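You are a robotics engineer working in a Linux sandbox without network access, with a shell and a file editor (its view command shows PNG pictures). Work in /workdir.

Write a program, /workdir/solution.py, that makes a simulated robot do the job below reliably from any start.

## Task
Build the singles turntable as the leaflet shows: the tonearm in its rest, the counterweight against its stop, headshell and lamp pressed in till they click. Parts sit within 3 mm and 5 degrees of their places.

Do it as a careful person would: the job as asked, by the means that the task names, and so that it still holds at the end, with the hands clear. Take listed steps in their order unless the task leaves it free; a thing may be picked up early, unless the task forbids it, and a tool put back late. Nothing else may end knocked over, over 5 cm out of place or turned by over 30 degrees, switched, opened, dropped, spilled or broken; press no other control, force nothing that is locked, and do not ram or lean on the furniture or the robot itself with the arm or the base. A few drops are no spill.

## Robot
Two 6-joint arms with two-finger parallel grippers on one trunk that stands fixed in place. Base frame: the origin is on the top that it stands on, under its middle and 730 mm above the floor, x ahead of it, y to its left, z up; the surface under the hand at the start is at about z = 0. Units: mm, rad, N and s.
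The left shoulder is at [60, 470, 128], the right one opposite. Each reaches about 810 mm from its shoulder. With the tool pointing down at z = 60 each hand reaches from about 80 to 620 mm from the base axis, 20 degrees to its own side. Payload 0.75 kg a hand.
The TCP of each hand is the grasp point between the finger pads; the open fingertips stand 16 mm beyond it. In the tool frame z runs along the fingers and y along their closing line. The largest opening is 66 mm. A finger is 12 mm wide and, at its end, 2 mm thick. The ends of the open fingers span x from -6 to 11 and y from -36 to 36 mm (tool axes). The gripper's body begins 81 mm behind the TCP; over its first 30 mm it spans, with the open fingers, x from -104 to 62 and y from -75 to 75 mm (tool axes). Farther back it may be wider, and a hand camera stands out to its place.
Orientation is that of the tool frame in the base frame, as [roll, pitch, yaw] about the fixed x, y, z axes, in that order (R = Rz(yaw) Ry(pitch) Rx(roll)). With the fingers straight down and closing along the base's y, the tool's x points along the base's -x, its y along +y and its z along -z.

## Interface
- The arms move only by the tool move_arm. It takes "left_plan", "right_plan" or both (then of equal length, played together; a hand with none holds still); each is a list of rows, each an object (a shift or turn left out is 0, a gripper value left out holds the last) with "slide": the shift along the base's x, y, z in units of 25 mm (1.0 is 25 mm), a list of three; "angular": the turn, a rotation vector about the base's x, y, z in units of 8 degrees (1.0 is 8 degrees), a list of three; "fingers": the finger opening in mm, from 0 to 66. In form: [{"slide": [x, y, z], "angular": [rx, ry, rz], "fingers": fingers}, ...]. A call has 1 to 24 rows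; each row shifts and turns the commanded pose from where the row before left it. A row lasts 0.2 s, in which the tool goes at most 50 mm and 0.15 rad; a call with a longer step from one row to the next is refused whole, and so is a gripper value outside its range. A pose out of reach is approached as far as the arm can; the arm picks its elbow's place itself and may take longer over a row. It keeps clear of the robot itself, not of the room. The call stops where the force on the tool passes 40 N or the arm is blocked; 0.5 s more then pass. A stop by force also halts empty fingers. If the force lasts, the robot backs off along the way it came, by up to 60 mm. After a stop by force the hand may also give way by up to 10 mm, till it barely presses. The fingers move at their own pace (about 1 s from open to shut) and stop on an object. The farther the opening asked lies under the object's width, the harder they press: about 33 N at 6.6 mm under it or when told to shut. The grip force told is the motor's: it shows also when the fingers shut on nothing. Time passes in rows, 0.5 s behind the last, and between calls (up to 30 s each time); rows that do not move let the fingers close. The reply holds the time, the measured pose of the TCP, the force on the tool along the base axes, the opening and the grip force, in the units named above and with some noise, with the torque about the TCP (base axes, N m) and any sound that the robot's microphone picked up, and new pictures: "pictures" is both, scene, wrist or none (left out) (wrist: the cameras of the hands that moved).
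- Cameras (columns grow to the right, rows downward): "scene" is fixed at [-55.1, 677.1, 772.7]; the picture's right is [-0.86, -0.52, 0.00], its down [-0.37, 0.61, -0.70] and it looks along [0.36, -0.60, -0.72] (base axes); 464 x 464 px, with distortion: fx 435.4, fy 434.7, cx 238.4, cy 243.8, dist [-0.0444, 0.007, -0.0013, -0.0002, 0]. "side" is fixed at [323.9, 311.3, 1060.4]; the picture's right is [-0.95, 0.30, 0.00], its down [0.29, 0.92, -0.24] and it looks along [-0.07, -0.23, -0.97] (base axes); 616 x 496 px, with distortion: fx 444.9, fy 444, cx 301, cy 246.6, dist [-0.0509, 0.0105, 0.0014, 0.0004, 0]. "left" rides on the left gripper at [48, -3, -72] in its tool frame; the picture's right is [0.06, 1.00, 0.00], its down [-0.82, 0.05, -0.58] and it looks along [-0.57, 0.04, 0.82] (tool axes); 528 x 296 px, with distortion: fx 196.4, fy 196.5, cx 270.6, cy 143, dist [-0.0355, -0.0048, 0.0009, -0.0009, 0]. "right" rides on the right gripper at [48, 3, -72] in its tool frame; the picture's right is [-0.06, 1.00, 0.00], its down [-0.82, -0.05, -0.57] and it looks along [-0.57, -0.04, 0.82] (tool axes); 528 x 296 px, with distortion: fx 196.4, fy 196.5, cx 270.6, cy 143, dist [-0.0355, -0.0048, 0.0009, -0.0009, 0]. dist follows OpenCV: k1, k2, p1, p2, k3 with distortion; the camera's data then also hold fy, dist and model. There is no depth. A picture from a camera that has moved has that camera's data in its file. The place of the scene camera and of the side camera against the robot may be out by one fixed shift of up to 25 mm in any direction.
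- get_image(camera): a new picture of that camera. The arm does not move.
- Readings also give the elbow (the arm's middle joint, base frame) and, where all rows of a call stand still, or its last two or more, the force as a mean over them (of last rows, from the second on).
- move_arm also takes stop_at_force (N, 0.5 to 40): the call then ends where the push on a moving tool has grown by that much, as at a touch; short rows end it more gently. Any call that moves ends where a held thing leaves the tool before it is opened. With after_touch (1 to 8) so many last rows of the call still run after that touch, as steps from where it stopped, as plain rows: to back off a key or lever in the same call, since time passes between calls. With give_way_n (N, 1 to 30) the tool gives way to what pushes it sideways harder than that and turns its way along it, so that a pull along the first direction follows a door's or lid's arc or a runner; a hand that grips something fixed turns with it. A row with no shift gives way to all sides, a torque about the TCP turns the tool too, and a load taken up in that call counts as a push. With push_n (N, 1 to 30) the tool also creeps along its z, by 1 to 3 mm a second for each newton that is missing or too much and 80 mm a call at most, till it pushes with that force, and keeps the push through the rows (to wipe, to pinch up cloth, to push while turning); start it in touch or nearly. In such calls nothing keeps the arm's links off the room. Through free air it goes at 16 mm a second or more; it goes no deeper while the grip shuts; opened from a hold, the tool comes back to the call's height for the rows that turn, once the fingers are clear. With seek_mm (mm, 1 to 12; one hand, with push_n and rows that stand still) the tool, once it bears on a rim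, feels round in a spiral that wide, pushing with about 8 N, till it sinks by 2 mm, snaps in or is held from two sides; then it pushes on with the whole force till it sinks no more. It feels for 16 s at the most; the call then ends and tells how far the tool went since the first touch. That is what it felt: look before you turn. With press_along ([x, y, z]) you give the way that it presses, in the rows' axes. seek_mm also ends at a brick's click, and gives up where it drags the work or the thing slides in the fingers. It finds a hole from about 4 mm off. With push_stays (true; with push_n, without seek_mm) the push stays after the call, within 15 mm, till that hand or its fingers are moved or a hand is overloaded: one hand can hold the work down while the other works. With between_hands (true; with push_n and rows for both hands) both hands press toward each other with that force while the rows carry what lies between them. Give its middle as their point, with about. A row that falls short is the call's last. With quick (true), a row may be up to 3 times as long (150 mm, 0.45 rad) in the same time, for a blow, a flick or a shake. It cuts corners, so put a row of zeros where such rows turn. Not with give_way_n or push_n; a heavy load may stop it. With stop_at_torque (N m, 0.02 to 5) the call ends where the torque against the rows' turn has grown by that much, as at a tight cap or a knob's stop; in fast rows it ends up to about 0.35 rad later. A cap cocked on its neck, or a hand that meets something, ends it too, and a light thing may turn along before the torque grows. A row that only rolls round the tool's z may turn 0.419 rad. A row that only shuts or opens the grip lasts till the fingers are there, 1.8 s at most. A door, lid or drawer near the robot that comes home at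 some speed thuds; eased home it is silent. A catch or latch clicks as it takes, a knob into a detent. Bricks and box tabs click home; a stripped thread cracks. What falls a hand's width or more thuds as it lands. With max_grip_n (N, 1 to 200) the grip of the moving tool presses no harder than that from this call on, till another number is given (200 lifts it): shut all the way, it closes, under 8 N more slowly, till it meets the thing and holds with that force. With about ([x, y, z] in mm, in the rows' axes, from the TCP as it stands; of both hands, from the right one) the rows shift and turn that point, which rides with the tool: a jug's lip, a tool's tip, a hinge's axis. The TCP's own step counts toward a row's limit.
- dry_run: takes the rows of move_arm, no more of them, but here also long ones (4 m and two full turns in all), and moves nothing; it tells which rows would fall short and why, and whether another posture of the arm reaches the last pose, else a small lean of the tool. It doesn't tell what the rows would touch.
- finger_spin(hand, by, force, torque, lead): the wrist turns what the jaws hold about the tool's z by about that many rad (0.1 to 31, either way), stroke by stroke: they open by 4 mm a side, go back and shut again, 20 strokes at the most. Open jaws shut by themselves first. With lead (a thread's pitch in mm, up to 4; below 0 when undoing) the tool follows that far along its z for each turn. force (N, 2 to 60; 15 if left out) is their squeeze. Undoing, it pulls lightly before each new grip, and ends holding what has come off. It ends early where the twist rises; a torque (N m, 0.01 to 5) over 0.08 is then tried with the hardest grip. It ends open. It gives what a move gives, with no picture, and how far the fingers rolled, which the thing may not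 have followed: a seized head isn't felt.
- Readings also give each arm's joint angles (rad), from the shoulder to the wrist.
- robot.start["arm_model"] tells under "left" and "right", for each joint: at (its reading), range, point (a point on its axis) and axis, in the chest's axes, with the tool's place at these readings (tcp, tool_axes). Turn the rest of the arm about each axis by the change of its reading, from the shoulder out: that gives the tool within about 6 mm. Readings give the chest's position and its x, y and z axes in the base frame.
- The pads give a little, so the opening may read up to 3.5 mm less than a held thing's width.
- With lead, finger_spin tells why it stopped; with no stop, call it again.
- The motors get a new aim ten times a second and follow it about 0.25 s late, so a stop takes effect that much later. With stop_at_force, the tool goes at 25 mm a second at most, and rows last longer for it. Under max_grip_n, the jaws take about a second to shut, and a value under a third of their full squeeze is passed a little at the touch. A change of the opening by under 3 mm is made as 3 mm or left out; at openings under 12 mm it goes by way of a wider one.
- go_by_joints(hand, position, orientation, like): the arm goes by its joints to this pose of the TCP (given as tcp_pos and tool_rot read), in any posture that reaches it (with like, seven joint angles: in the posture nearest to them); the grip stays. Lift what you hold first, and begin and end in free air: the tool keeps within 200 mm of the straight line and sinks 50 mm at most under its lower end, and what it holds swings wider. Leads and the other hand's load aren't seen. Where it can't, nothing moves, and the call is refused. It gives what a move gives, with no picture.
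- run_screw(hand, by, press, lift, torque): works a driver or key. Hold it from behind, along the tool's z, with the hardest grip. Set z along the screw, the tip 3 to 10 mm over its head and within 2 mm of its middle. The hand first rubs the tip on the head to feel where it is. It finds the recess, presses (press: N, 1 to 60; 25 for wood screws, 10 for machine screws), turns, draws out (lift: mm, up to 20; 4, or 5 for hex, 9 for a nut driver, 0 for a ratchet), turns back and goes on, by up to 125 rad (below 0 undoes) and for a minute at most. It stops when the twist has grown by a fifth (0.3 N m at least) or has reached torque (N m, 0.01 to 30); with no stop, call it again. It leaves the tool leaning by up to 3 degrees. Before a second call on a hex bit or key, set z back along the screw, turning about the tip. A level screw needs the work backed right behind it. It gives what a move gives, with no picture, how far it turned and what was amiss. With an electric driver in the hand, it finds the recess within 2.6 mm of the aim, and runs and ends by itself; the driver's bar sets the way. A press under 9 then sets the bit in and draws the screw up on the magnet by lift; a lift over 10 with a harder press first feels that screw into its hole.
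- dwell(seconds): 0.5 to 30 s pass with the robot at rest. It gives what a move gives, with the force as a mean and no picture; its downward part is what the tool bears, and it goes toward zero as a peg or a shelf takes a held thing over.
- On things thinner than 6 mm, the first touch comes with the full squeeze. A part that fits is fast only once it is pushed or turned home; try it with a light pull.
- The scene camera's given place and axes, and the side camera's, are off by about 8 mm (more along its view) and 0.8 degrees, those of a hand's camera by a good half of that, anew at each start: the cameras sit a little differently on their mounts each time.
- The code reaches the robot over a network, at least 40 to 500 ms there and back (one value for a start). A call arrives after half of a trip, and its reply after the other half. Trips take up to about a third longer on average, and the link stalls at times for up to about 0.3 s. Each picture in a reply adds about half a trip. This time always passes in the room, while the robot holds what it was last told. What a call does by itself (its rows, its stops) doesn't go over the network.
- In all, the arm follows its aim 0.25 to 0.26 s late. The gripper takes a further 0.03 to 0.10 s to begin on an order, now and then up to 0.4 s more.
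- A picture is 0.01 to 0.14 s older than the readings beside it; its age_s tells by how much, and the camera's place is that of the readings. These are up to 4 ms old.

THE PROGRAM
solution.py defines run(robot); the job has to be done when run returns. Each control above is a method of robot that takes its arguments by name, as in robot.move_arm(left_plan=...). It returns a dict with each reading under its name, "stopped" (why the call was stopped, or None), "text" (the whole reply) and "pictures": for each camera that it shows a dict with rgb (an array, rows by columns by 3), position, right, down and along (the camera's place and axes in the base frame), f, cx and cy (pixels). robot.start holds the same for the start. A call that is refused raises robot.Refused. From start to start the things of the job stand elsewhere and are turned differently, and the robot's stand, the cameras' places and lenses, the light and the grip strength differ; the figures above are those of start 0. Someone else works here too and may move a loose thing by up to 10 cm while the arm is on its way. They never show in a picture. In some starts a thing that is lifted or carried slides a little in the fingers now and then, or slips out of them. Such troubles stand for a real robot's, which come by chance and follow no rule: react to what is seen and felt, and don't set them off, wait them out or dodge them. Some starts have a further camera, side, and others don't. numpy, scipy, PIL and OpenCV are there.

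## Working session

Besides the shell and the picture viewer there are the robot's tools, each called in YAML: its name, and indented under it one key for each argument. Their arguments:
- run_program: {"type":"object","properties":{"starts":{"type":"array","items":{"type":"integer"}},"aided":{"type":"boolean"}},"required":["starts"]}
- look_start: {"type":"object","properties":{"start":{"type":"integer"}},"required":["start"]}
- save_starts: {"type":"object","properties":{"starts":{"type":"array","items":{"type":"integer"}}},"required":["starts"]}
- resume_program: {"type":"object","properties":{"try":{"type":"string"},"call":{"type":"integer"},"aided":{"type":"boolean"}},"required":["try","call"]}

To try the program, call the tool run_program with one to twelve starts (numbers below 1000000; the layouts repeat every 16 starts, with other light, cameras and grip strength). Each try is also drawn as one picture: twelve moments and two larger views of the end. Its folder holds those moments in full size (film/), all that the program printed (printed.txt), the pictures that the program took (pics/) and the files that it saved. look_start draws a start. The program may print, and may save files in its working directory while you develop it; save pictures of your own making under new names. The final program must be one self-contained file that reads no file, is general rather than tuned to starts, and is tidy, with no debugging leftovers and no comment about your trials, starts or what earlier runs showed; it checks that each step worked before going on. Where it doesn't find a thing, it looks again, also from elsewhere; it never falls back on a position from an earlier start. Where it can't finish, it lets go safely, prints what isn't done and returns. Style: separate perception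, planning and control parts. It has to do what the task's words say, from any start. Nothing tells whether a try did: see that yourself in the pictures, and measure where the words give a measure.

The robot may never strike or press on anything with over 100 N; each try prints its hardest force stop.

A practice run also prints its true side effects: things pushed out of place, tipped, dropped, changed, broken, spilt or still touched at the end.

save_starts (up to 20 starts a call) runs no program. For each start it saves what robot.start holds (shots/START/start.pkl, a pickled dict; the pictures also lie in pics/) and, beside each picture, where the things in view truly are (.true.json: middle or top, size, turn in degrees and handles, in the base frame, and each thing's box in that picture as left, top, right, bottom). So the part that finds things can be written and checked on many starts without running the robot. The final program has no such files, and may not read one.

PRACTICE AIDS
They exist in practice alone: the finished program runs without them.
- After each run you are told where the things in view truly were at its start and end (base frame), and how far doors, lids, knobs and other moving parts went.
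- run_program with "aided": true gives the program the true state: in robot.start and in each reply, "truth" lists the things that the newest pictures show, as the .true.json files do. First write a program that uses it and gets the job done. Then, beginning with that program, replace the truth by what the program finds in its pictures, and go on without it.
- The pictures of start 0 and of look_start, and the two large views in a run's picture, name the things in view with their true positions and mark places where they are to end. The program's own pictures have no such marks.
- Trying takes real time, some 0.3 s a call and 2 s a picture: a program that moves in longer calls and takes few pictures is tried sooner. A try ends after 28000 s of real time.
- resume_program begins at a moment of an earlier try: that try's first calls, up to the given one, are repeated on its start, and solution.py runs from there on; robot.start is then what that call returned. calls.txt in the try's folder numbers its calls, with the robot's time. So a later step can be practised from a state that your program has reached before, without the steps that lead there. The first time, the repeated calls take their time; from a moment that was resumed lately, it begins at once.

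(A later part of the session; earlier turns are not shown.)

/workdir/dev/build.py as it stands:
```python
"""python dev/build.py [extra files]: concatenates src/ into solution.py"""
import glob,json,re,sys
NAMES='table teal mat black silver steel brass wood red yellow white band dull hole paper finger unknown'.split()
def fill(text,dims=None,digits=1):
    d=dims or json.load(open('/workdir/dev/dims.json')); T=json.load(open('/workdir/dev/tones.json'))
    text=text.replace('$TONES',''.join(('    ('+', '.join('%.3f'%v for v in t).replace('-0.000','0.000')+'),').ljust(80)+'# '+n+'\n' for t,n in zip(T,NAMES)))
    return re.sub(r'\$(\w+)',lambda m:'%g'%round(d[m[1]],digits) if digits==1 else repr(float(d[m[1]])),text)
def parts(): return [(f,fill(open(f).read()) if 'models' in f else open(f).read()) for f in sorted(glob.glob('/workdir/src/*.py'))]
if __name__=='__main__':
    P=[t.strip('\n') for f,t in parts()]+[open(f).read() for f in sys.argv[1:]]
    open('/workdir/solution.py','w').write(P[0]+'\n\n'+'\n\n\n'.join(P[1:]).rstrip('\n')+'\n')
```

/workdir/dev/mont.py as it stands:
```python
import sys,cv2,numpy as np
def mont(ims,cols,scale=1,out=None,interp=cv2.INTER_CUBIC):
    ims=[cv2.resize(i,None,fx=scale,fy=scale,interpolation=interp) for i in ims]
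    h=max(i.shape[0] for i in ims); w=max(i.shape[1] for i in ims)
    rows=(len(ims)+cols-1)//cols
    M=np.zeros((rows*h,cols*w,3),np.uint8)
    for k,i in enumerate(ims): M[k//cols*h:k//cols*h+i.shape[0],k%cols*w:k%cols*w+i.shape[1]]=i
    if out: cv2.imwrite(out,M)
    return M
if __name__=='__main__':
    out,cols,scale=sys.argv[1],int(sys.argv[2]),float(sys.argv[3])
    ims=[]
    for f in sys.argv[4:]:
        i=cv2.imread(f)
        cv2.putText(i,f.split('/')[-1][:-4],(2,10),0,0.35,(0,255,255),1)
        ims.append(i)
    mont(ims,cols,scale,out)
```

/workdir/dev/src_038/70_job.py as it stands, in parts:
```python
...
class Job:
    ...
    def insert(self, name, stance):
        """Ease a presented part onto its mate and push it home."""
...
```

run_program:
  starts: [1036,1037,1038,1039,1040,1043,1045,1048,1052,1054,1056,1059]
  aided: false

```text
start 1036: the program ran to its end; ended at 950 s after 384 calls; force stops 0; side effects: none; picture: runs/039_start1036/film.png
truly, at the start (base frame, mm): spoked platter middle [355.0, 379.0, 12.0], turned -16.0 degrees; spindle hub middle [403.0, -351.0, 39.0], turned 94.0 degrees; tonearm middle [386.0, -263.0, 45.0], turned -85.0 degrees; centre adapter middle [207.0, -106.0, 8.0], turned -177.0 degrees; counterweight middle [433.0, -190.0, 32.0], turned -85.0 degrees; headshell middle [291.0, -201.0, 35.0], turned -85.0 degrees; stylus lamp middle [330.0, -124.0, 23.0], turned -34.0 degrees; turntable plinth middle [325.0, 100.0, 54.0], turned -90.0 degrees; parts board middle [362.0, -190.0, 31.0], turned -85.0 degrees; turntable leaflet middle [609.0, 170.0, 133.0], turned -93.0 degrees
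truly, at the end (base frame, mm): spoked platter middle [330.0, 141.0, 66.0], turned -60.0 degrees; spindle hub middle [330.0, 140.0, 61.0], turned 71.0 degrees; tonearm middle [357.0, -5.0, 91.0], turned -90.0 degrees; centre adapter middle [330.0, 141.0, 86.0], turned 152.0 degrees; counterweight middle [426.0, -5.0, 101.0], turned -90.0 degrees; headshell middle [253.0, -5.0, 97.0], turned -90.0 degrees; stylus lamp middle [228.0, 65.0, 71.0], turned -43.0 degrees; parts board middle [362.0, -190.0, 31.0], turned -85.0 degrees; turntable plinth middle [325.0, 100.0, 54.0], turned -90.0 degrees
Trouble: the hub has slipped out of the fingers.
Trouble: the weight has slipped out of the fingers.
Trouble: the lamp has slipped out of the fingers.
The turntable is built.

start 1037: the program ran to its end; ended at 711 s after 274 calls; force stops 0; side effects: none; picture: runs/039_start1037/film.png
truly, at the start (base frame, mm): spoked platter middle [223.0, 260.0, 12.0], turned -115.0 degrees; spindle hub middle [336.0, -559.0, 39.0], turned 90.0 degrees; tonearm middle [343.0, -480.0, 45.0], turned -90.0 degrees; centre adapter middle [173.0, -313.0, 8.0], turned 59.0 degrees; counterweight middle [395.0, -411.0, 32.0], turned -90.0 degrees; headshell middle [254.0, -410.0, 35.0], turned -90.0 degrees; stylus lamp middle [308.0, -396.0, 24.0], turned -31.0 degrees; parts board middle [325.0, -405.0, 31.0], turned -90.0 degrees; turntable plinth middle [325.0, -100.0, 54.0], turned -90.0 degrees
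truly, at the end (base frame, mm): spoked platter middle [330.0, -59.0, 66.0], turned -165.0 degrees; spindle hub middle [330.0, -60.0, 61.0], turned 150.0 degrees; tonearm middle [357.0, -205.0, 91.0], turned -90.0 degrees; centre adapter middle [330.0, -60.0, 86.0], turned 59.0 degrees; counterweight middle [426.0, -205.0, 101.0], turned -90.0 degrees; headshell middle [253.0, -206.0, 97.0], turned -90.0 degrees; stylus lamp middle [228.0, -135.0, 71.0], turned 131.0 degrees; parts board middle [325.0, -405.0, 31.0], turned -90.0 degrees; turntable plinth middle [325.0, -100.0, 54.0], turned -90.0 degrees
The turntable is built.

start 1038: the program ran to its end; ended at 760 s after 309 calls; force stops 0; side effects: none; picture: runs/039_start1038/film.png
truly, at the start (base frame, mm): spoked platter middle [339.0, 394.0, 12.0], turned -47.0 degrees; spindle hub middle [510.0, -81.0, 25.0], turned 108.0 degrees; tonearm middle [428.0, -276.0, 45.0], turned -70.0 degrees; centre adapter middle [401.0, -343.0, 8.0], turned 102.0 degrees; counterweight middle [454.0, -193.0, 32.0], turned -70.0 degrees; headshell middle [321.0, -240.0, 35.0], turned -70.0 degrees; stylus lamp middle [358.0, -125.0, 24.0], turned -46.0 degrees; turntable plinth middle [325.0, 100.0, 54.0], turned -90.0 degrees; parts board middle [386.0, -211.0, 31.0], turned -70.0 degrees; turntable leaflet middle [670.0, 112.0, 133.0], turned -89.0 degrees
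truly, at the end (base frame, mm): spoked platter middle [330.0, 140.0, 66.0], turned -45.0 degrees; spindle hub middle [330.0, 140.0, 61.0], turned -124.0 degrees; tonearm middle [357.0, -5.0, 91.0], turned -90.0 degrees; centre adapter middle [330.0, 140.0, 86.0], turned 60.0 degrees; counterweight middle [426.0, -5.0, 101.0], turned -90.0 degrees; headshell middle [253.0, -4.0, 97.0], turned -90.0 degrees; stylus lamp middle [228.0, 65.0, 71.0], turned 160.0 degrees; parts board middle [386.0, -211.0, 31.0], turned -70.0 degrees; turntable plinth middle [325.0, 100.0, 54.0], turned -90.0 degrees
The turntable is built.

start 1039: the program ran to its end; ended at 826 s after 352 calls; force stops 0; side effects: none; picture: runs/039_start1039/film.png
truly, at the start (base frame, mm): spoked platter middle [283.0, 293.0, 12.0], turned 163.0 degrees; spindle hub middle [328.0, -243.0, 41.0], turned -152.0 degrees; tonearm middle [364.0, -416.0, 45.0], turned -77.0 degrees; centre adapter middle [440.0, -224.0, 16.0], turned -149.0 degrees; counterweight middle [400.0, -337.0, 32.0], turned -77.0 degrees; headshell middle [261.0, -368.0, 35.0], turned -77.0 degrees; stylus lamp middle [216.0, -240.0, 7.0], turned -49.0 degrees; parts board middle [330.0, -347.0, 31.0], turned -77.0 degrees; turntable plinth middle [275.0, 0.0, 54.0], turned -90.0 degrees; turntable leaflet middle [570.0, 80.0, 133.0], turned -82.0 degrees
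truly, at the end (base frame, mm): spoked platter middle [280.0, 40.0, 66.0], turned 120.0 degrees; spindle hub middle [280.0, 40.0, 61.0], turned 76.0 degrees; tonearm middle [307.0, -105.0, 91.0], turned -90.0 degrees; centre adapter middle [280.0, 40.0, 86.0], turned -105.0 degrees; counterweight middle [376.0, -105.0, 101.0], turned -90.0 degrees; headshell middle [203.0, -106.0, 97.0], turned -90.0 degrees; stylus lamp middle [178.0, -35.0, 71.0], turned -162.0 degrees; parts board middle [330.0, -347.0, 31.0], turned -77.0 degrees
The turntable is built.

start 1040: the program ran to its end; ended at 755 s after 334 calls; force stops 0; side effects: none; picture: runs/039_start1040/film.png
truly, at the start (base frame, mm): spoked platter middle [340.0, 432.0, 12.0], turned 85.0 degrees; spindle hub middle [498.0, -243.0, 39.0], turned -92.0 degrees; tonearm middle [376.0, -308.0, 45.0], turned -78.0 degrees; centre adapter middle [159.0, -10.0, 8.0], turned 97.0 degrees; counterweight middle [413.0, -229.0, 32.0], turned -78.0 degrees; headshell middle [274.0, -258.0, 35.0], turned -78.0 degrees; stylus lamp middle [320.0, -232.0, 24.0], turned 74.0 degrees; turntable plinth middle [325.0, 100.0, 54.0], turned -90.0 degrees; parts board middle [343.0, -238.0, 31.0], turned -78.0 degrees; turntable leaflet middle [599.0, 160.0, 133.0], turned -96.0 degrees
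truly, at the end (base frame, mm): spoked platter middle [330.0, 141.0, 66.0], turned 45.0 degrees; spindle hub middle [330.0, 140.0, 61.0], turned -32.0 degrees; tonearm middle [358.0, -5.0, 91.0], turned -90.0 degrees; centre adapter middle [330.0, 141.0, 86.0], turned 83.0 degrees; counterweight middle [427.0, -5.0, 101.0], turned -90.0 degrees; headshell middle [254.0, -4.0, 97.0], turned -90.0 degrees; stylus lamp middle [228.0, 65.0, 71.0], turned -70.0 degrees; parts board middle [343.0, -238.0, 31.0], turned -78.0 degrees; turntable plinth middle [325.0, 100.0, 54.0], turned -90.0 degrees
Trouble: the lamp has shifted in the fingers.
The turntable is built.

start 1043: the program ran to its end; ended at 777 s after 328 calls; force stops 0; side effects: none; picture: runs/039_start1043/film.png
truly, at the start (base frame, mm): spoked platter middle [247.0, 395.0, 12.0], turned -104.0 degrees; spindle hub middle [495.0, 38.0, 39.0], turned -77.0 degrees; tonearm middle [333.0, -307.0, 45.0], turned -86.0 degrees; centre adapter middle [482.0, -122.0, 8.0], turned -91.0 degrees; counterweight middle [381.0, -234.0, 32.0], turned -86.0 degrees; headshell middle [240.0, -243.0, 35.0], turned -86.0 degrees; stylus lamp middle [270.0, -79.0, 8.0], turned -171.0 degrees; turntable plinth middle [325.0, 100.0, 54.0], turned -90.0 degrees; parts board middle [311.0, -233.0, 31.0], turned -86.0 degrees; turntable leaflet middle [664.0, 54.0, 133.0], turned -92.0 degrees
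truly, at the end (base frame, mm): spoked platter middle [330.0, 141.0, 66.0], turned -135.0 degrees; spindle hub middle [330.0, 140.0, 61.0], turned -92.0 degrees; tonearm middle [358.0, -5.0, 91.0], turned -90.0 degrees; centre adapter middle [330.0, 140.0, 86.0], turned -16.0 degrees; counterweight middle [426.0, -5.0, 101.0], turned -90.0 degrees; headshell middle [253.0, -4.0, 97.0], turned -90.0 degrees; stylus lamp middle [228.0, 65.0, 71.0], turned -31.0 degrees; parts board middle [311.0, -233.0, 31.0], turned -86.0 degrees; turntable plinth middle [325.0, 100.0, 54.0], turned -90.0 degrees
The turntable is built.

start 1045: the program ran to its end; ended at 680 s after 280 calls; force stops 0; side effects: none; picture: runs/039_start1045/film.png
truly, at the start (base frame, mm): spoked platter middle [289.0, 458.0, 12.0], turned -6.0 degrees; spindle hub middle [164.0, -204.0, 39.0], turned -75.0 degrees; tonearm middle [428.0, -312.0, 45.0], turned -79.0 degrees; centre adapter middle [282.0, -331.0, 18.0], turned -10.0 degrees; counterweight middle [466.0, -234.0, 32.0], turned -79.0 degrees; headshell middle [327.0, -259.0, 35.0], turned -79.0 degrees; stylus lamp middle [352.0, -196.0, 24.0], turned 23.0 degrees; turntable plinth middle [325.0, 100.0, 54.0], turned -90.0 degrees; parts board middle [397.0, -241.0, 31.0], turned -79.0 degrees; turntable leaflet middle [605.0, 133.0, 133.0], turned -95.0 degrees
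truly, at the end (base frame, mm): spoked platter middle [330.0, 141.0, 66.0], turned -45.0 degrees; spindle hub middle [330.0, 140.0, 61.0], turned 161.0 degrees; tonearm middle [357.0, -5.0, 91.0], turned -90.0 degrees; centre adapter middle [330.0, 140.0, 86.0], turned -105.0 degrees; counterweight middle [426.0, -5.0, 101.0], turned -90.0 degrees; headshell middle [253.0, -4.0, 97.0], turned -90.0 degrees; stylus lamp middle [228.0, 65.0, 71.0], turned -147.0 degrees; parts board middle [397.0, -241.0, 31.0], turned -79.0 degrees; turntable plinth middle [325.0, 100.0, 54.0], turned -90.0 degrees
The turntable is built.

start 1048: the program ran to its end; ended at 757 s after 307 calls; force stops 0; side effects: none; picture: runs/039_start1048/film.png
truly, at the start (base frame, mm): spoked platter middle [348.0, 411.0, 12.0], turned -10.0 degrees; spindle hub middle [168.0, -198.0, 39.0], turned -63.0 degrees; tonearm middle [410.0, -333.0, 45.0], turned -92.0 degrees; centre adapter middle [170.0, -12.0, 8.0], turned 4.0 degrees; counterweight middle [465.0, -266.0, 32.0], turned -92.0 degrees; headshell middle [324.0, -260.0, 35.0], turned -92.0 degrees; stylus lamp middle [361.0, -207.0, 24.0], turned -69.0 degrees; turntable plinth middle [325.0, 50.0, 54.0], turned -90.0 degrees; parts board middle [395.0, -257.0, 31.0], turned -92.0 degrees; turntable leaflet middle [655.0, -49.0, 133.0], turned -86.0 degrees
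truly, at the end (base frame, mm): spoked platter middle [330.0, 91.0, 66.0], turned -46.0 degrees; spindle hub middle [330.0, 90.0, 61.0], turned 85.0 degrees; tonearm middle [357.0, -55.0, 91.0], turned -90.0 degrees; centre adapter middle [330.0, 90.0, 86.0], turned -43.0 degrees; counterweight middle [427.0, -55.0, 101.0], turned -90.0 degrees; headshell middle [253.0, -56.0, 97.0], turned -90.0 degrees; stylus lamp middle [228.0, 15.0, 71.0], turned 136.0 degrees; parts board middle [395.0, -258.0, 31.0], turned -92.0 degrees
The turntable is built.

start 1052: the program ran to its end; ended at 853 s after 348 calls; force stops 0; side effects: none; picture: runs/039_start1052/film.png
truly, at the start (base frame, mm): spoked platter middle [355.0, 379.0, 12.0], turned -16.0 degrees; spindle hub middle [403.0, -351.0, 39.0], turned 94.0 degrees; tonearm middle [386.0, -263.0, 45.0], turned -85.0 degrees; centre adapter middle [207.0, -106.0, 8.0], turned -178.0 degrees; counterweight middle [432.0, -190.0, 32.0], turned -85.0 degrees; headshell middle [291.0, -202.0, 35.0], turned -85.0 degrees; stylus lamp middle [330.0, -124.0, 23.0], turned -34.0 degrees; parts board middle [362.0, -190.0, 31.0], turned -85.0 degrees; turntable plinth middle [325.0, 100.0, 54.0], turned -90.0 degrees; turntable leaflet middle [609.0, 170.0, 133.0], turned -93.0 degrees
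truly, at the end (base frame, mm): spoked platter middle [330.0, 141.0, 66.0], turned -59.0 degrees; spindle hub middle [330.0, 140.0, 61.0], turned -131.0 degrees; tonearm middle [357.0, -5.0, 91.0], turned -90.0 degrees; centre adapter middle [330.0, 140.0, 86.0], turned -157.0 degrees; counterweight middle [426.0, -5.0, 101.0], turned 90.0 degrees; headshell middle [253.0, -4.0, 97.0], turned -90.0 degrees; stylus lamp middle [228.0, 65.0, 71.0], turned -40.0 degrees; parts board middle [362.0, -190.0, 31.0], turned -85.0 degrees; turntable plinth middle [325.0, 100.0, 54.0], turned -90.0 degrees
Trouble: the weight has slipped out of the fingers.
Trouble: the weight is no longer where it was.
The turntable is built.

start 1054: the program ran to its end; ended at 1556 s after 604 calls; force stops 0; side effects: none; picture: runs/039_start1054/film.png
truly, at the start (base frame, mm): spoked platter middle [339.0, 394.0, 12.0], turned -47.0 degrees; spindle hub middle [510.0, -81.0, 25.0], turned 108.0 degrees; tonearm middle [428.0, -276.0, 45.0], turned -70.0 degrees; centre adapter middle [401.0, -343.0, 8.0], turned 102.0 degrees; counterweight middle [454.0, -193.0, 32.0], turned -70.0 degrees; headshell middle [321.0, -240.0, 35.0], turned -70.0 degrees; stylus lamp middle [358.0, -125.0, 24.0], turned -46.0 degrees; turntable plinth middle [325.0, 100.0, 54.0], turned -90.0 degrees; parts board middle [386.0, -211.0, 31.0], turned -70.0 degrees; turntable leaflet middle [670.0, 112.0, 133.0], turned -89.0 degrees
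truly, at the end (base frame, mm): spoked platter middle [329.0, 139.0, 66.0], turned -60.0 degrees; spindle hub middle [329.0, 139.0, 61.0], turned -127.0 degrees; tonearm middle [354.0, -7.0, 91.0], turned -91.0 degrees; centre adapter middle [329.0, 139.0, 86.0], turned 102.0 degrees; counterweight middle [423.0, -8.0, 101.0], turned -91.0 degrees; headshell middle [250.0, -6.0, 97.0], turned -91.0 degrees; stylus lamp middle [226.0, 65.0, 71.0], turned 128.0 degrees; parts board middle [386.0, -211.0, 31.0], turned -70.0 degrees; turntable plinth middle [323.0, 99.0, 54.0], turned -91.0 degrees
Trouble: the right hand does not come to rest where it should.
Trouble: the lamp has shifted in the fingers.
Trouble: the lamp has shifted in the fingers.
The turntable is built.

start 1056: the program ran to its end; ended at 1108 s after 443 calls; force stops 0; side effects: none; picture: runs/039_start1056/film.png
truly, at the start (base frame, mm): spoked platter middle [340.0, 432.0, 12.0], turned 85.0 degrees; spindle hub middle [498.0, -243.0, 39.0], turned -92.0 degrees; tonearm middle [376.0, -308.0, 45.0], turned -78.0 degrees; centre adapter middle [159.0, -10.0, 8.0], turned 97.0 degrees; counterweight middle [413.0, -229.0, 32.0], turned -78.0 degrees; headshell middle [274.0, -258.0, 35.0], turned -78.0 degrees; stylus lamp middle [320.0, -232.0, 24.0], turned 74.0 degrees; turntable plinth middle [325.0, 100.0, 54.0], turned -90.0 degrees; parts board middle [343.0, -238.0, 31.0], turned -78.0 degrees; turntable leaflet middle [599.0, 160.0, 133.0], turned -96.0 degrees
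truly, at the end (base frame, mm): spoked platter middle [330.0, 140.0, 66.0], turned 45.0 degrees; spindle hub middle [330.0, 140.0, 61.0], turned -31.0 degrees; tonearm middle [358.0, -5.0, 91.0], turned -90.0 degrees; centre adapter middle [330.0, 140.0, 86.0], turned 83.0 degrees; counterweight middle [427.0, -5.0, 101.0], turned -90.0 degrees; headshell middle [254.0, -4.0, 97.0], turned -90.0 degrees; stylus lamp middle [228.0, 65.0, 71.0], turned -49.0 degrees; parts board middle [343.0, -239.0, 31.0], turned -78.0 degrees; turntable plinth middle [325.0, 100.0, 54.0], turned -90.0 degrees
Trouble: the tonearm has slipped out of the fingers.
The turntable is built.

start 1059: the program ran to its end; ended at 646 s after 295 calls; force stops 0; side effects: none; picture: runs/039_start1059/film.png
truly, at the start (base frame, mm): spoked platter middle [247.0, 395.0, 12.0], turned -104.0 degrees; spindle hub middle [495.0, 38.0, 39.0], turned -77.0 degrees; tonearm middle [333.0, -307.0, 45.0], turned -86.0 degrees; centre adapter middle [482.0, -122.0, 8.0], turned -91.0 degrees; counterweight middle [381.0, -234.0, 32.0], turned -86.0 degrees; headshell middle [240.0, -243.0, 35.0], turned -86.0 degrees; stylus lamp middle [270.0, -79.0, 8.0], turned -171.0 degrees; turntable plinth middle [325.0, 100.0, 54.0], turned -90.0 degrees; parts board middle [311.0, -233.0, 31.0], turned -86.0 degrees; turntable leaflet middle [664.0, 54.0, 133.0], turned -92.0 degrees
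truly, at the end (base frame, mm): spoked platter middle [330.0, 140.0, 66.0], turned -150.0 degrees; spindle hub middle [330.0, 140.0, 61.0], turned -93.0 degrees; tonearm middle [357.0, -5.0, 91.0], turned -90.0 degrees; centre adapter middle [330.0, 140.0, 86.0], turned -75.0 degrees; counterweight middle [426.0, -6.0, 101.0], turned -90.0 degrees; headshell middle [253.0, -4.0, 97.0], turned -90.0 degrees; stylus lamp middle [228.0, 65.0, 71.0], turned -61.0 degrees; parts board middle [311.0, -233.0, 31.0], turned -86.0 degrees; turntable plinth middle [325.0, 100.0, 54.0], turned -90.0 degrees
The turntable is built.
```

View /workdir/runs/039_start1054/film.png

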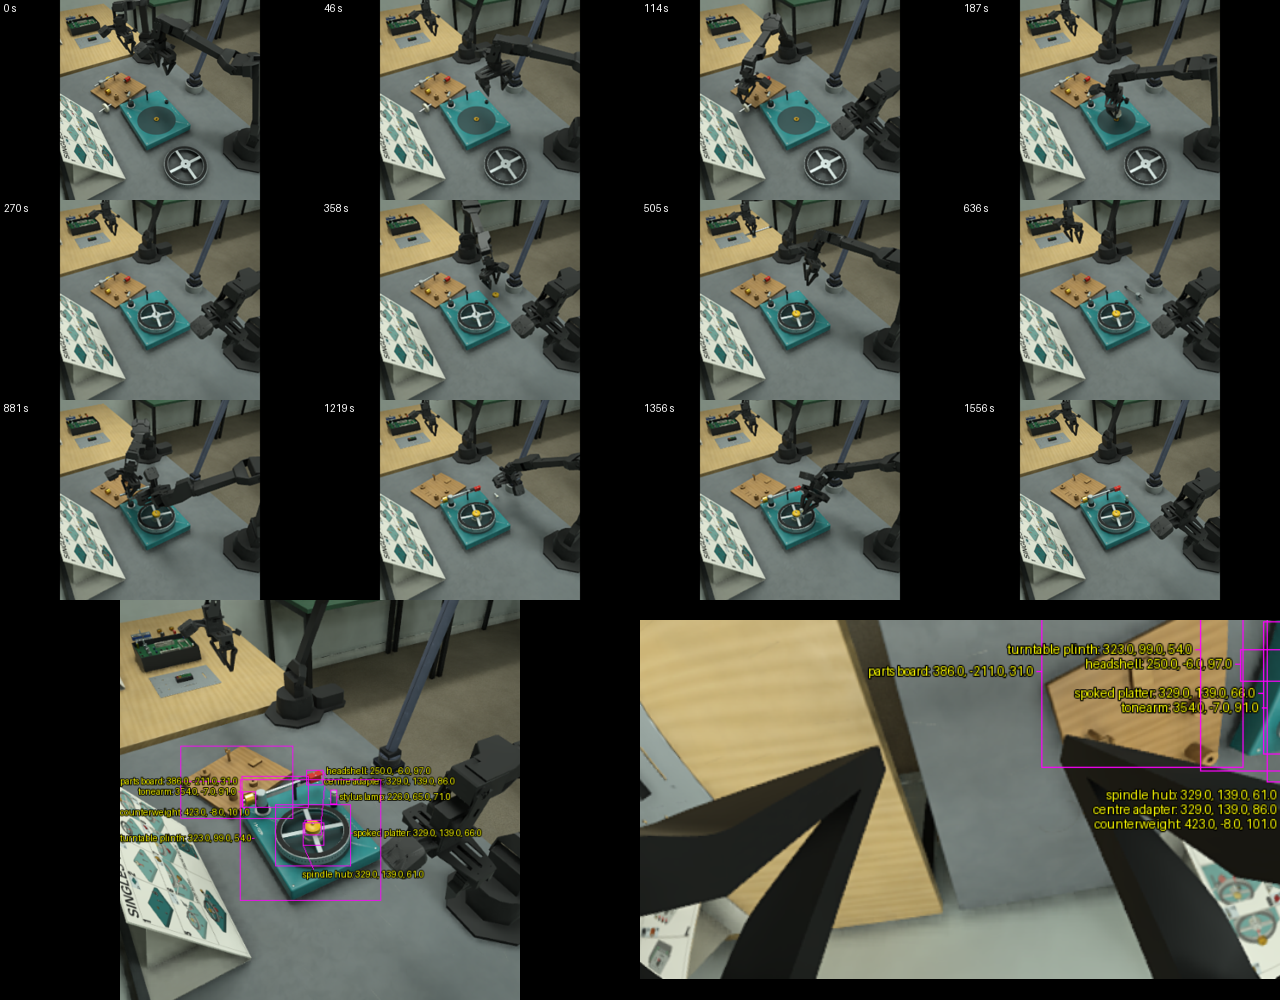

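```bash
cd /workdir; cat dev/p4.py; ls runs/039_start1054/pics | wc -l; ls runs/039_start1054/pics | head -8; ls runs/039_start1054/pics | grep png | awk -F_ '{printf "%s%s ", $1, substr($2,1,1)}'; echo; awk '{t=$2; if (t-p>12) printf "%s:%.0fs(+%.0f) ", $1, t, t-p; p=t}' runs/039_start1054/calls.txt
```

```text
# dev/p4.py run calls... : pictures of a run without a record
import sys,glob,cv2; sys.path.insert(0,'/workdir/dev')
from mont import mont
run=sys.argv[1]; calls=[int(l.split()[0]) for l in open(f'runs/{run}/calls.txt') if 'get_image' in l]
pics=[p for p in sorted(glob.glob(f'runs/{run}/pics/*.png'),key=lambda p:int(p.split('/')[-1].split('_')[0])) if int(p.split('/')[-1].split('_')[0])>0][-len(calls):]
M=dict(zip(calls,pics)); ims=[]
for c in map(int,sys.argv[2:]):
    im=cv2.resize(cv2.imread(M[c]),None,fx=1.4,fy=1.4,interpolation=cv2.INTER_CUBIC); cv2.putText(im,f'{c} {M[c][-9:]}',(2,12),0,0.45,(0,255,255)); ims.append(im)
mont(ims,2,1,'pics/m.png')
344
000_left.json
000_left.png
000_right.json
000_right.png
000_scene.json
000_scene.png
000_side.json
000_side.png
000l 000r 000s 000s 007r 010r 014r 016r 020l 024l 028l 030l 036r 040r 044r 046r 051r 056r 061l 063l 070l 075l 077l 082l 088l 090l 093l 097l 099l 103l 106l 108l 115l 120l 124r 126r 130r 132r 139r 149r 153r 160l 162l 167l 169l 171l 177l 183l 186r 188r 192r 194r 198r 200r 202r 217l 221l 232r 235r 239r 241r 243r 245r 248r 251r 254r 256r 258r 261r 266l 269r 272l 276r 278r 280r 282r 284r 288r 290r 296r 304r 308r 311r 313r 315r 317r 319r 322r 325r 327r 329r 332r 336r 339r 342r 344r 349r 352r 356l 360r 368r 373r 376r 378r 382r 384r 390r 392r 394r 396r 403r 408r 413r 418r 425r 428r 431r 434r 436r 438r 442r 444r 450r 452r 454r 462r 470r 474r 476r 479r 481r 485r 494r 497r 504l 506l 512l 515l 518r 522l 524l 532l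 538l 544l 548l 553l 559r 561r 566l 569r 573l 575l 580l 584l 588l 594r 596r 601l 604r 608l 610l 615l 622l 625l 628l 642l 644l 646l 648l 651l 653l 655l 
25:84s(+35) 32:114s(+15) 41:139s(+14) 76:225s(+14) 105:302s(+20) 128:378s(+19) 431:1139s(+35) 451:1211s(+33) 
```

```bash
cd /workdir; cat > dev/p5.py <<'E'
# dev/p5.py run scale cols indices... : pictures of a run by their file index
import sys,glob,cv2; sys.path.insert(0,'/workdir/dev')
from mont import mont
run=sys.argv[1]; s=float(sys.argv[2]); ims=[]
for c in map(int,sys.argv[4:]):
    p=glob.glob(f'runs/{run}/pics/{c:03d}_*.png')[0]
    im=cv2.resize(cv2.imread(p),None,fx=s,fy=s,interpolation=cv2.INTER_AREA if s<1 else cv2.INTER_CUBIC); cv2.putText(im,p.split('/')[-1][:-4],(2,12),0,0.45,(0,255,255)); ims.append(im)
mont(ims,int(sys.argv[3]),1,'pics/m.png')
E
python dev/p5.py 039_start1054 0.75 4 186 188 192 194 198 200 202 217 221 232 235 239 241 243 245 248 251 254 256 258 261 266 269 272
```

```text
(no output)
```

View /workdir/pics/m.png

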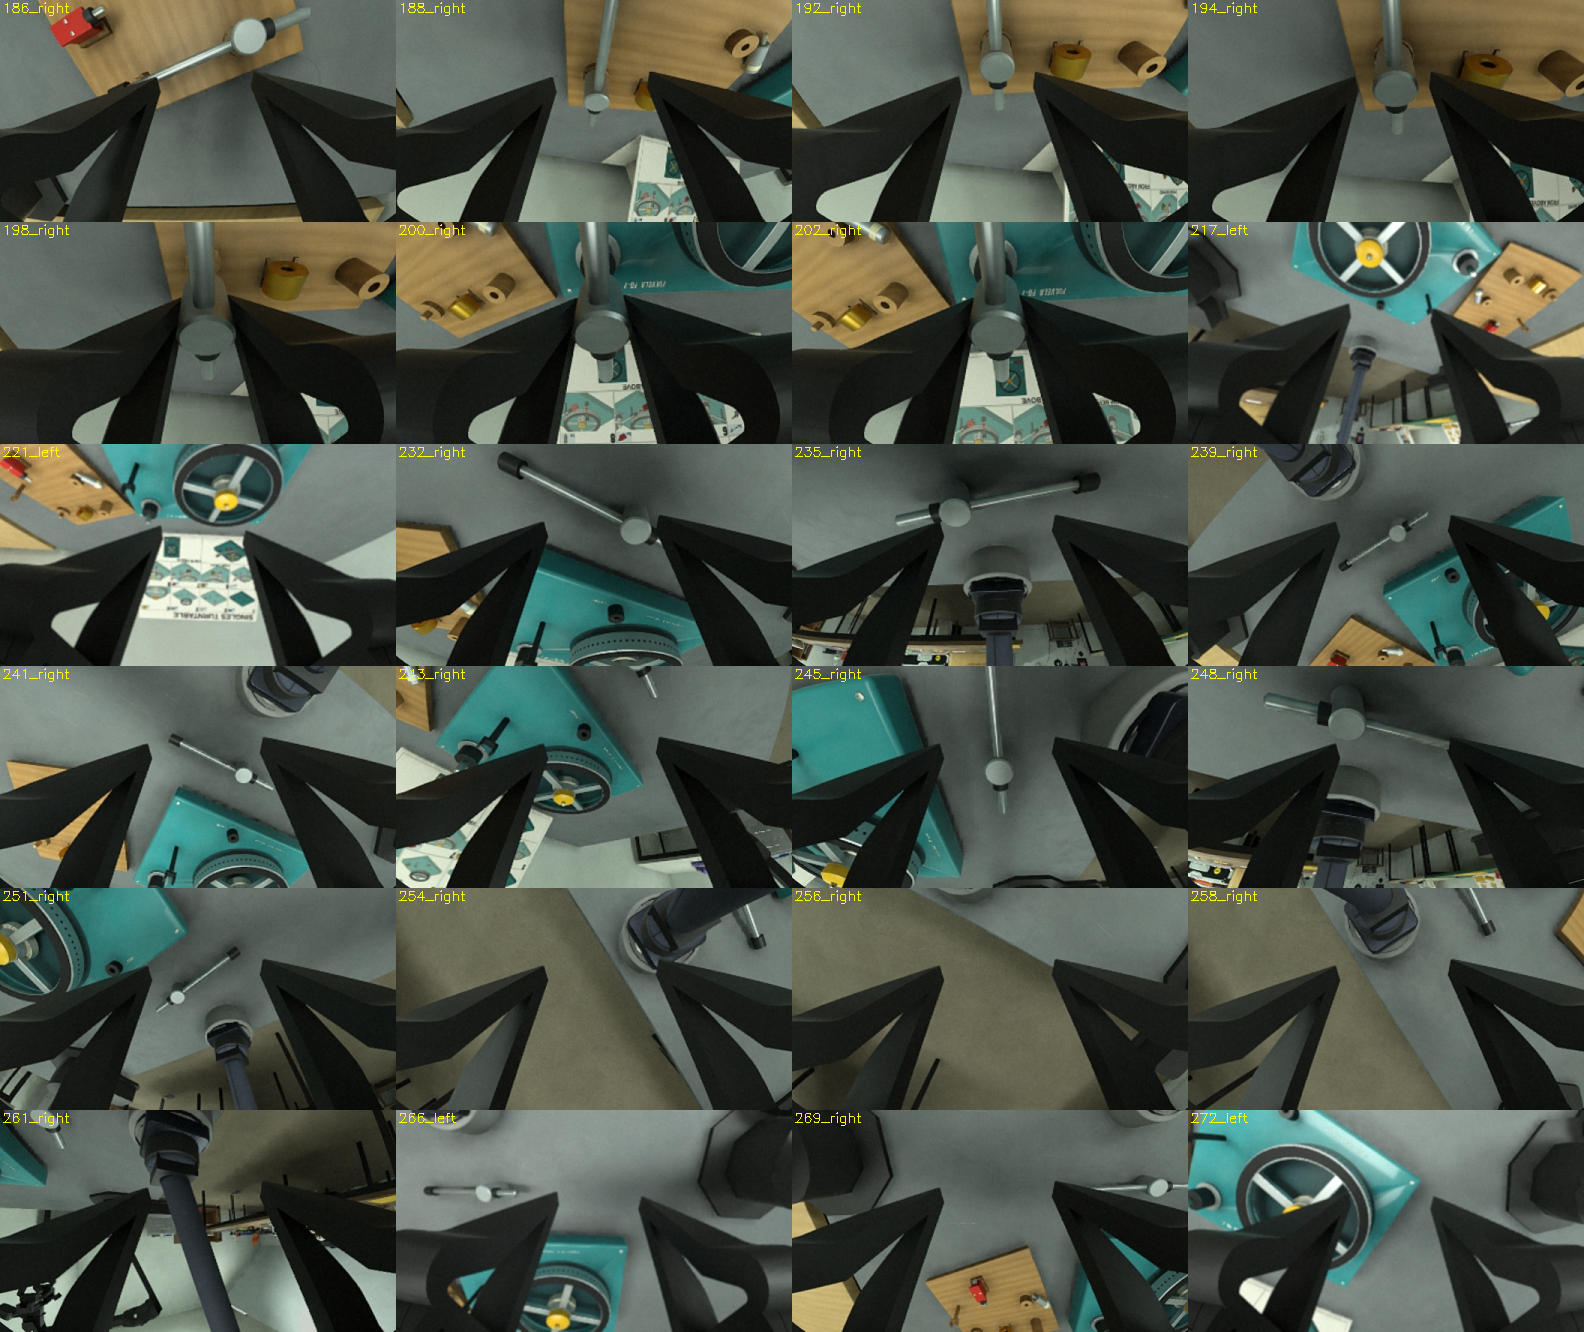

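save_starts:
  starts: [1054]

```text
shots/1054: start.pkl, pics/000_scene.true.json, pics/000_right.true.json, pics/000_left.true.json, pics/000_side.true.json
```

```bash
cd /workdir; cat runs/039_start1054/pics/232_right.json | cut -c1-700; echo; cat dev/x6.py | head -40; ls dev
```

```text
{"position": [86.7, -20.4, 151.3], "right": [-0.5289, 0.8467, -0.0582], "down": [0.6406, 0.4432, 0.6271], "along": [0.5568, 0.2944, -0.7768], "f": 196.4, "cx": 270.6, "cy": 143.0, "fy": 196.5, "dist": [-0.0355, -0.0048, 0.0009, -0.0009, 0], "model": "radial", "age_s": 0.041}

# rating of the true leaflet and hub against the best guesses, in recorded surveys
import sys; sys.path.insert(0,'/workdir/dev')
from core import *
for run in sys.argv[1:]:
    J,_=replay(run,24); W=J.world; V=list(W.views)
    for n in ('lamp','adapter','platter','hub','leaflet'): W.forget(n)
    T=truth(int(run.split('start')[1]))['leaflet']
    sh=SHAPES['leaflet']; ev=[Evidence(W,v,sh,['leaflet']) for v in V]
    R=turn(Z,T['yaw']+90); P=Pose(R,(np.array(T['centre'])-R@sh.centre)*[1,1,0])
    out=[]
    for k in range(3):
        g=guesses(sh,ev,True); out.append([int(np.linalg.norm(p.t-P.t)) for p in g])
    print(run[-3:],'true',[round(e.rate(P.R[None],P.t[None],1.0)[0]/100) for e in ev],out,flush=True)
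a1.py
a2.py
af.py
b1.py
b1a.pkl
b1b.pkl
b2.py
b3.py
ba.py
base.py
build.py
c1.py
c5.py
c6.py
c7.py
c8.py
c9.py
cal.pkl
casts.pkl
cfg.json
core.py
cr.py
cr2.py
cradle_views.pkl
ctl0.py
dimfit.py
dims.json
dims0.json
dims_new.json
e1.py
e2.py
e_grip.py
e_joint.py
e_joint2.py
e_k.py
e_lag.py
e_lag2.py
e_lag3.py
ed.py
f1.py
f2.py
f3.py
f4.py
fing.py
fric.py
g1.py
g2.py
gt
gt.py
hooks.py
j1.py
j2.py
j3.py
j4.py
j5.py
k1.py
k2.py
k3.py
kin0.py
ks.py
l1.py
l2.py
l3.py
l4.py
lint.py
m.sh
m1.pkl
mem.py
model0.py
mont.py
n.sh
ortho.py
p1.py
p2.py
p3.py
p4.py
p5.py
peck.py
pmodel.py
q1.py
q2.py
q3.py
q4.py
q5.py
r1.py
r2.py
rec.py
s1.py
s2.py
s3.py
selfcheck.py
sol_021.py
sol_022.py
solution_030.py
solution_036.py
solution_038.py
src_021
src_022
src_023
src_024
src_028
src_029
src_032
src_035
src_038
sweeps.pkl
t1.py
t2.py
t3.py
t4.py
t5.py
t6.py
t7.py
tb.py
tones.json
tones.py
trace.py
v1.py
v10.py
v11.py
v12.py
v13.py
v14.py
v15.py
v2.py
v3.py
v4.py
v5.py
v6.py
v7.py
v8.py
v9.py
w1.py
w2.py
w3.py
w4.py
w5.py
w6.py
w7.py
w8.py
wf.py
wg.py
wv.py
wy.py
x1.py
x2.py
x3.py
x4.py
x5.py
x6.py
```

```bash
cd /workdir; cat dev/core.py | head -60; cat dev/x3.py
```

```text
import pickle,glob,sys,os,json,time
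sys.path.insert(0,'/workdir/dev')
import build
from mont import mont
for _f,_t in build.parts(): exec(compile(_t,_f,'exec'))
np.set_printoptions(precision=2,suppress=True,linewidth=200)
def toolpose(r,h): return Pose(Rotation.from_euler('xyz',r[h+'_tool_rot']).as_matrix(),r[h+'_tcp_pos'])
TRUE={'spoked platter':'platter','spindle hub':'hub','tonearm':'tonearm','centre adapter':'adapter','counterweight':'weight','headshell':'headshell','stylus lamp':'lamp','turntable plinth':'plinth','parts board':'board','turntable leaflet':'leaflet'}
def truth(start):
    out={}
    for f in glob.glob(f'/workdir/shots/{start%16}/pics/*.true.json'):
        for t in json.load(open(f))['things']: out[TRUE[t['name']]]=t
    return out
def draw(pic,things,cam,scale=2,crop=None,label=''):
    e=Edges(pic,things,cam,range(len(things)),3,2.5)
    im=cv2.resize(pic.smooth[:,:,::-1].astype(np.uint8),None,fx=scale,fy=scale,interpolation=cv2.INTER_CUBIC)
    for i,u in enumerate(e.pixel):
        cv2.circle(im,tuple(np.round((u+.5)*scale-.5).astype(int)),1 if scale>1.9 else 0,(255,0,255) if e.sides[i,0]!=e.sides[i,1] else (255,120,0),-1)
    if crop is not None:
        x,y,w,h=crop; x=int(np.clip(x-w/2,0,pic.size[0]-w)*scale); y=int(np.clip(y-h/2,0,pic.size[1]-h)*scale); im=im[y:y+int(h*scale),x:x+int(w*scale)].copy()
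    cv2.putText(im,label,(2,12),0,0.45,(0,255,255))
    return im
def load_views(run,start):
    st=pickle.load(open(f'shots/{start%16}/start.pkl','rb')); L=pickle.load(open(f'runs/{run}/log.pkl','rb'))
    K={h:Linkage(st['arm_model'][h],Pose(np.array(st['chest axes']).T,st['chest position'])) for h in HANDS}
    V=[]; M={h:[] for h in HANDS}
    for tag,r in L:
        for h in HANDS:
            if h in r['pictures']:
                pic=Picture(r['pictures'][h]); M[h].append(toolpose(r,h).inv@pic.told)
                v=View(h,pic,{g:Posture(K[g].solve(toolpose(r,g),K[g].angles(r[g+'_joint angles'])),r[g+'_finger_gap']) for g in HANDS}); v.tag=tag; V.append(v)
    return World(K,{h:(M[h][0] if M[h] else Pose()) for h in HANDS}),V
def show(W,views,out='pics/m.png',cols=3,scale=1,name=None,size=(130,110)):
    ims=[]
    for v in views:
        C=W.camera(v); crop=None if name is None else (*v.picture.project(C.inv(W.pose(name,v)(SHAPES[name].centre))),*size)
        ims.append(draw(v.picture,list(W.scene(v).values()),C,scale,crop,getattr(v,'tag','')[:22]))
    return mont(ims,cols,1,out) if out else ims
def load_rec(run):
    log,notes=pickle.load(open(f'runs/{run}/rec.pkl','rb')); return log,notes
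def rec_views(run):
    log,_=load_rec(run); st=log[0][2]
    class R:
        start=st; Refused=ValueError
        def go_by_joints(**k): raise ValueError
    A=Arms(R); M={h:A.told[h].inv@Picture(st['pictures'][h]).told for h in HANDS}; V=[]
    for i,(n,k,r) in enumerate(log[1:],1):
        if isinstance(r,tuple): continue
        if 'left_tcp_pos' in r: A._read(r)
        for h in HANDS:
            if h in r.get('pictures',{}): v=View(h,Picture(r['pictures'][h]),A.postures); v.tag=str(i); v.call=i; V.append(v)
    return World(A.linkages,M),V
def load_snap(run,call):
    class U(pickle.Unpickler):
        def persistent_load(s,n): return globals().get(n)
    S=U(open(f'runs/{run}/snap{call}.pkl','rb')).load(); vars(S[0]['world']).setdefault('shunned',{h:[] for h in HANDS}); return S
class End(BaseException): pass
def replay(run,call,until=10**9):
    """A Job at a snapshot, with a robot that gives the recorded replies (skipping to the next call of the kind asked)."""
    S,extra=load_snap(run,call); log,_=load_rec(run)
import sys; sys.path.insert(0,'/workdir/dev')
from core import *
J,_=replay(sys.argv[1],24); W=J.world
for n in W.parent: print(n,W.centre(n),W.pose(n).R[:,2])
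print(J.motion.lost)
for h in HANDS: print(h,W.mean[h,'mount'].t-J.arms.mounts[h].t,np.degrees(W.mean[h,'joints'][:6]),W.mean[h,'tool'].t)
show(W,W.views,'pics/m.png',2,1.5)
```

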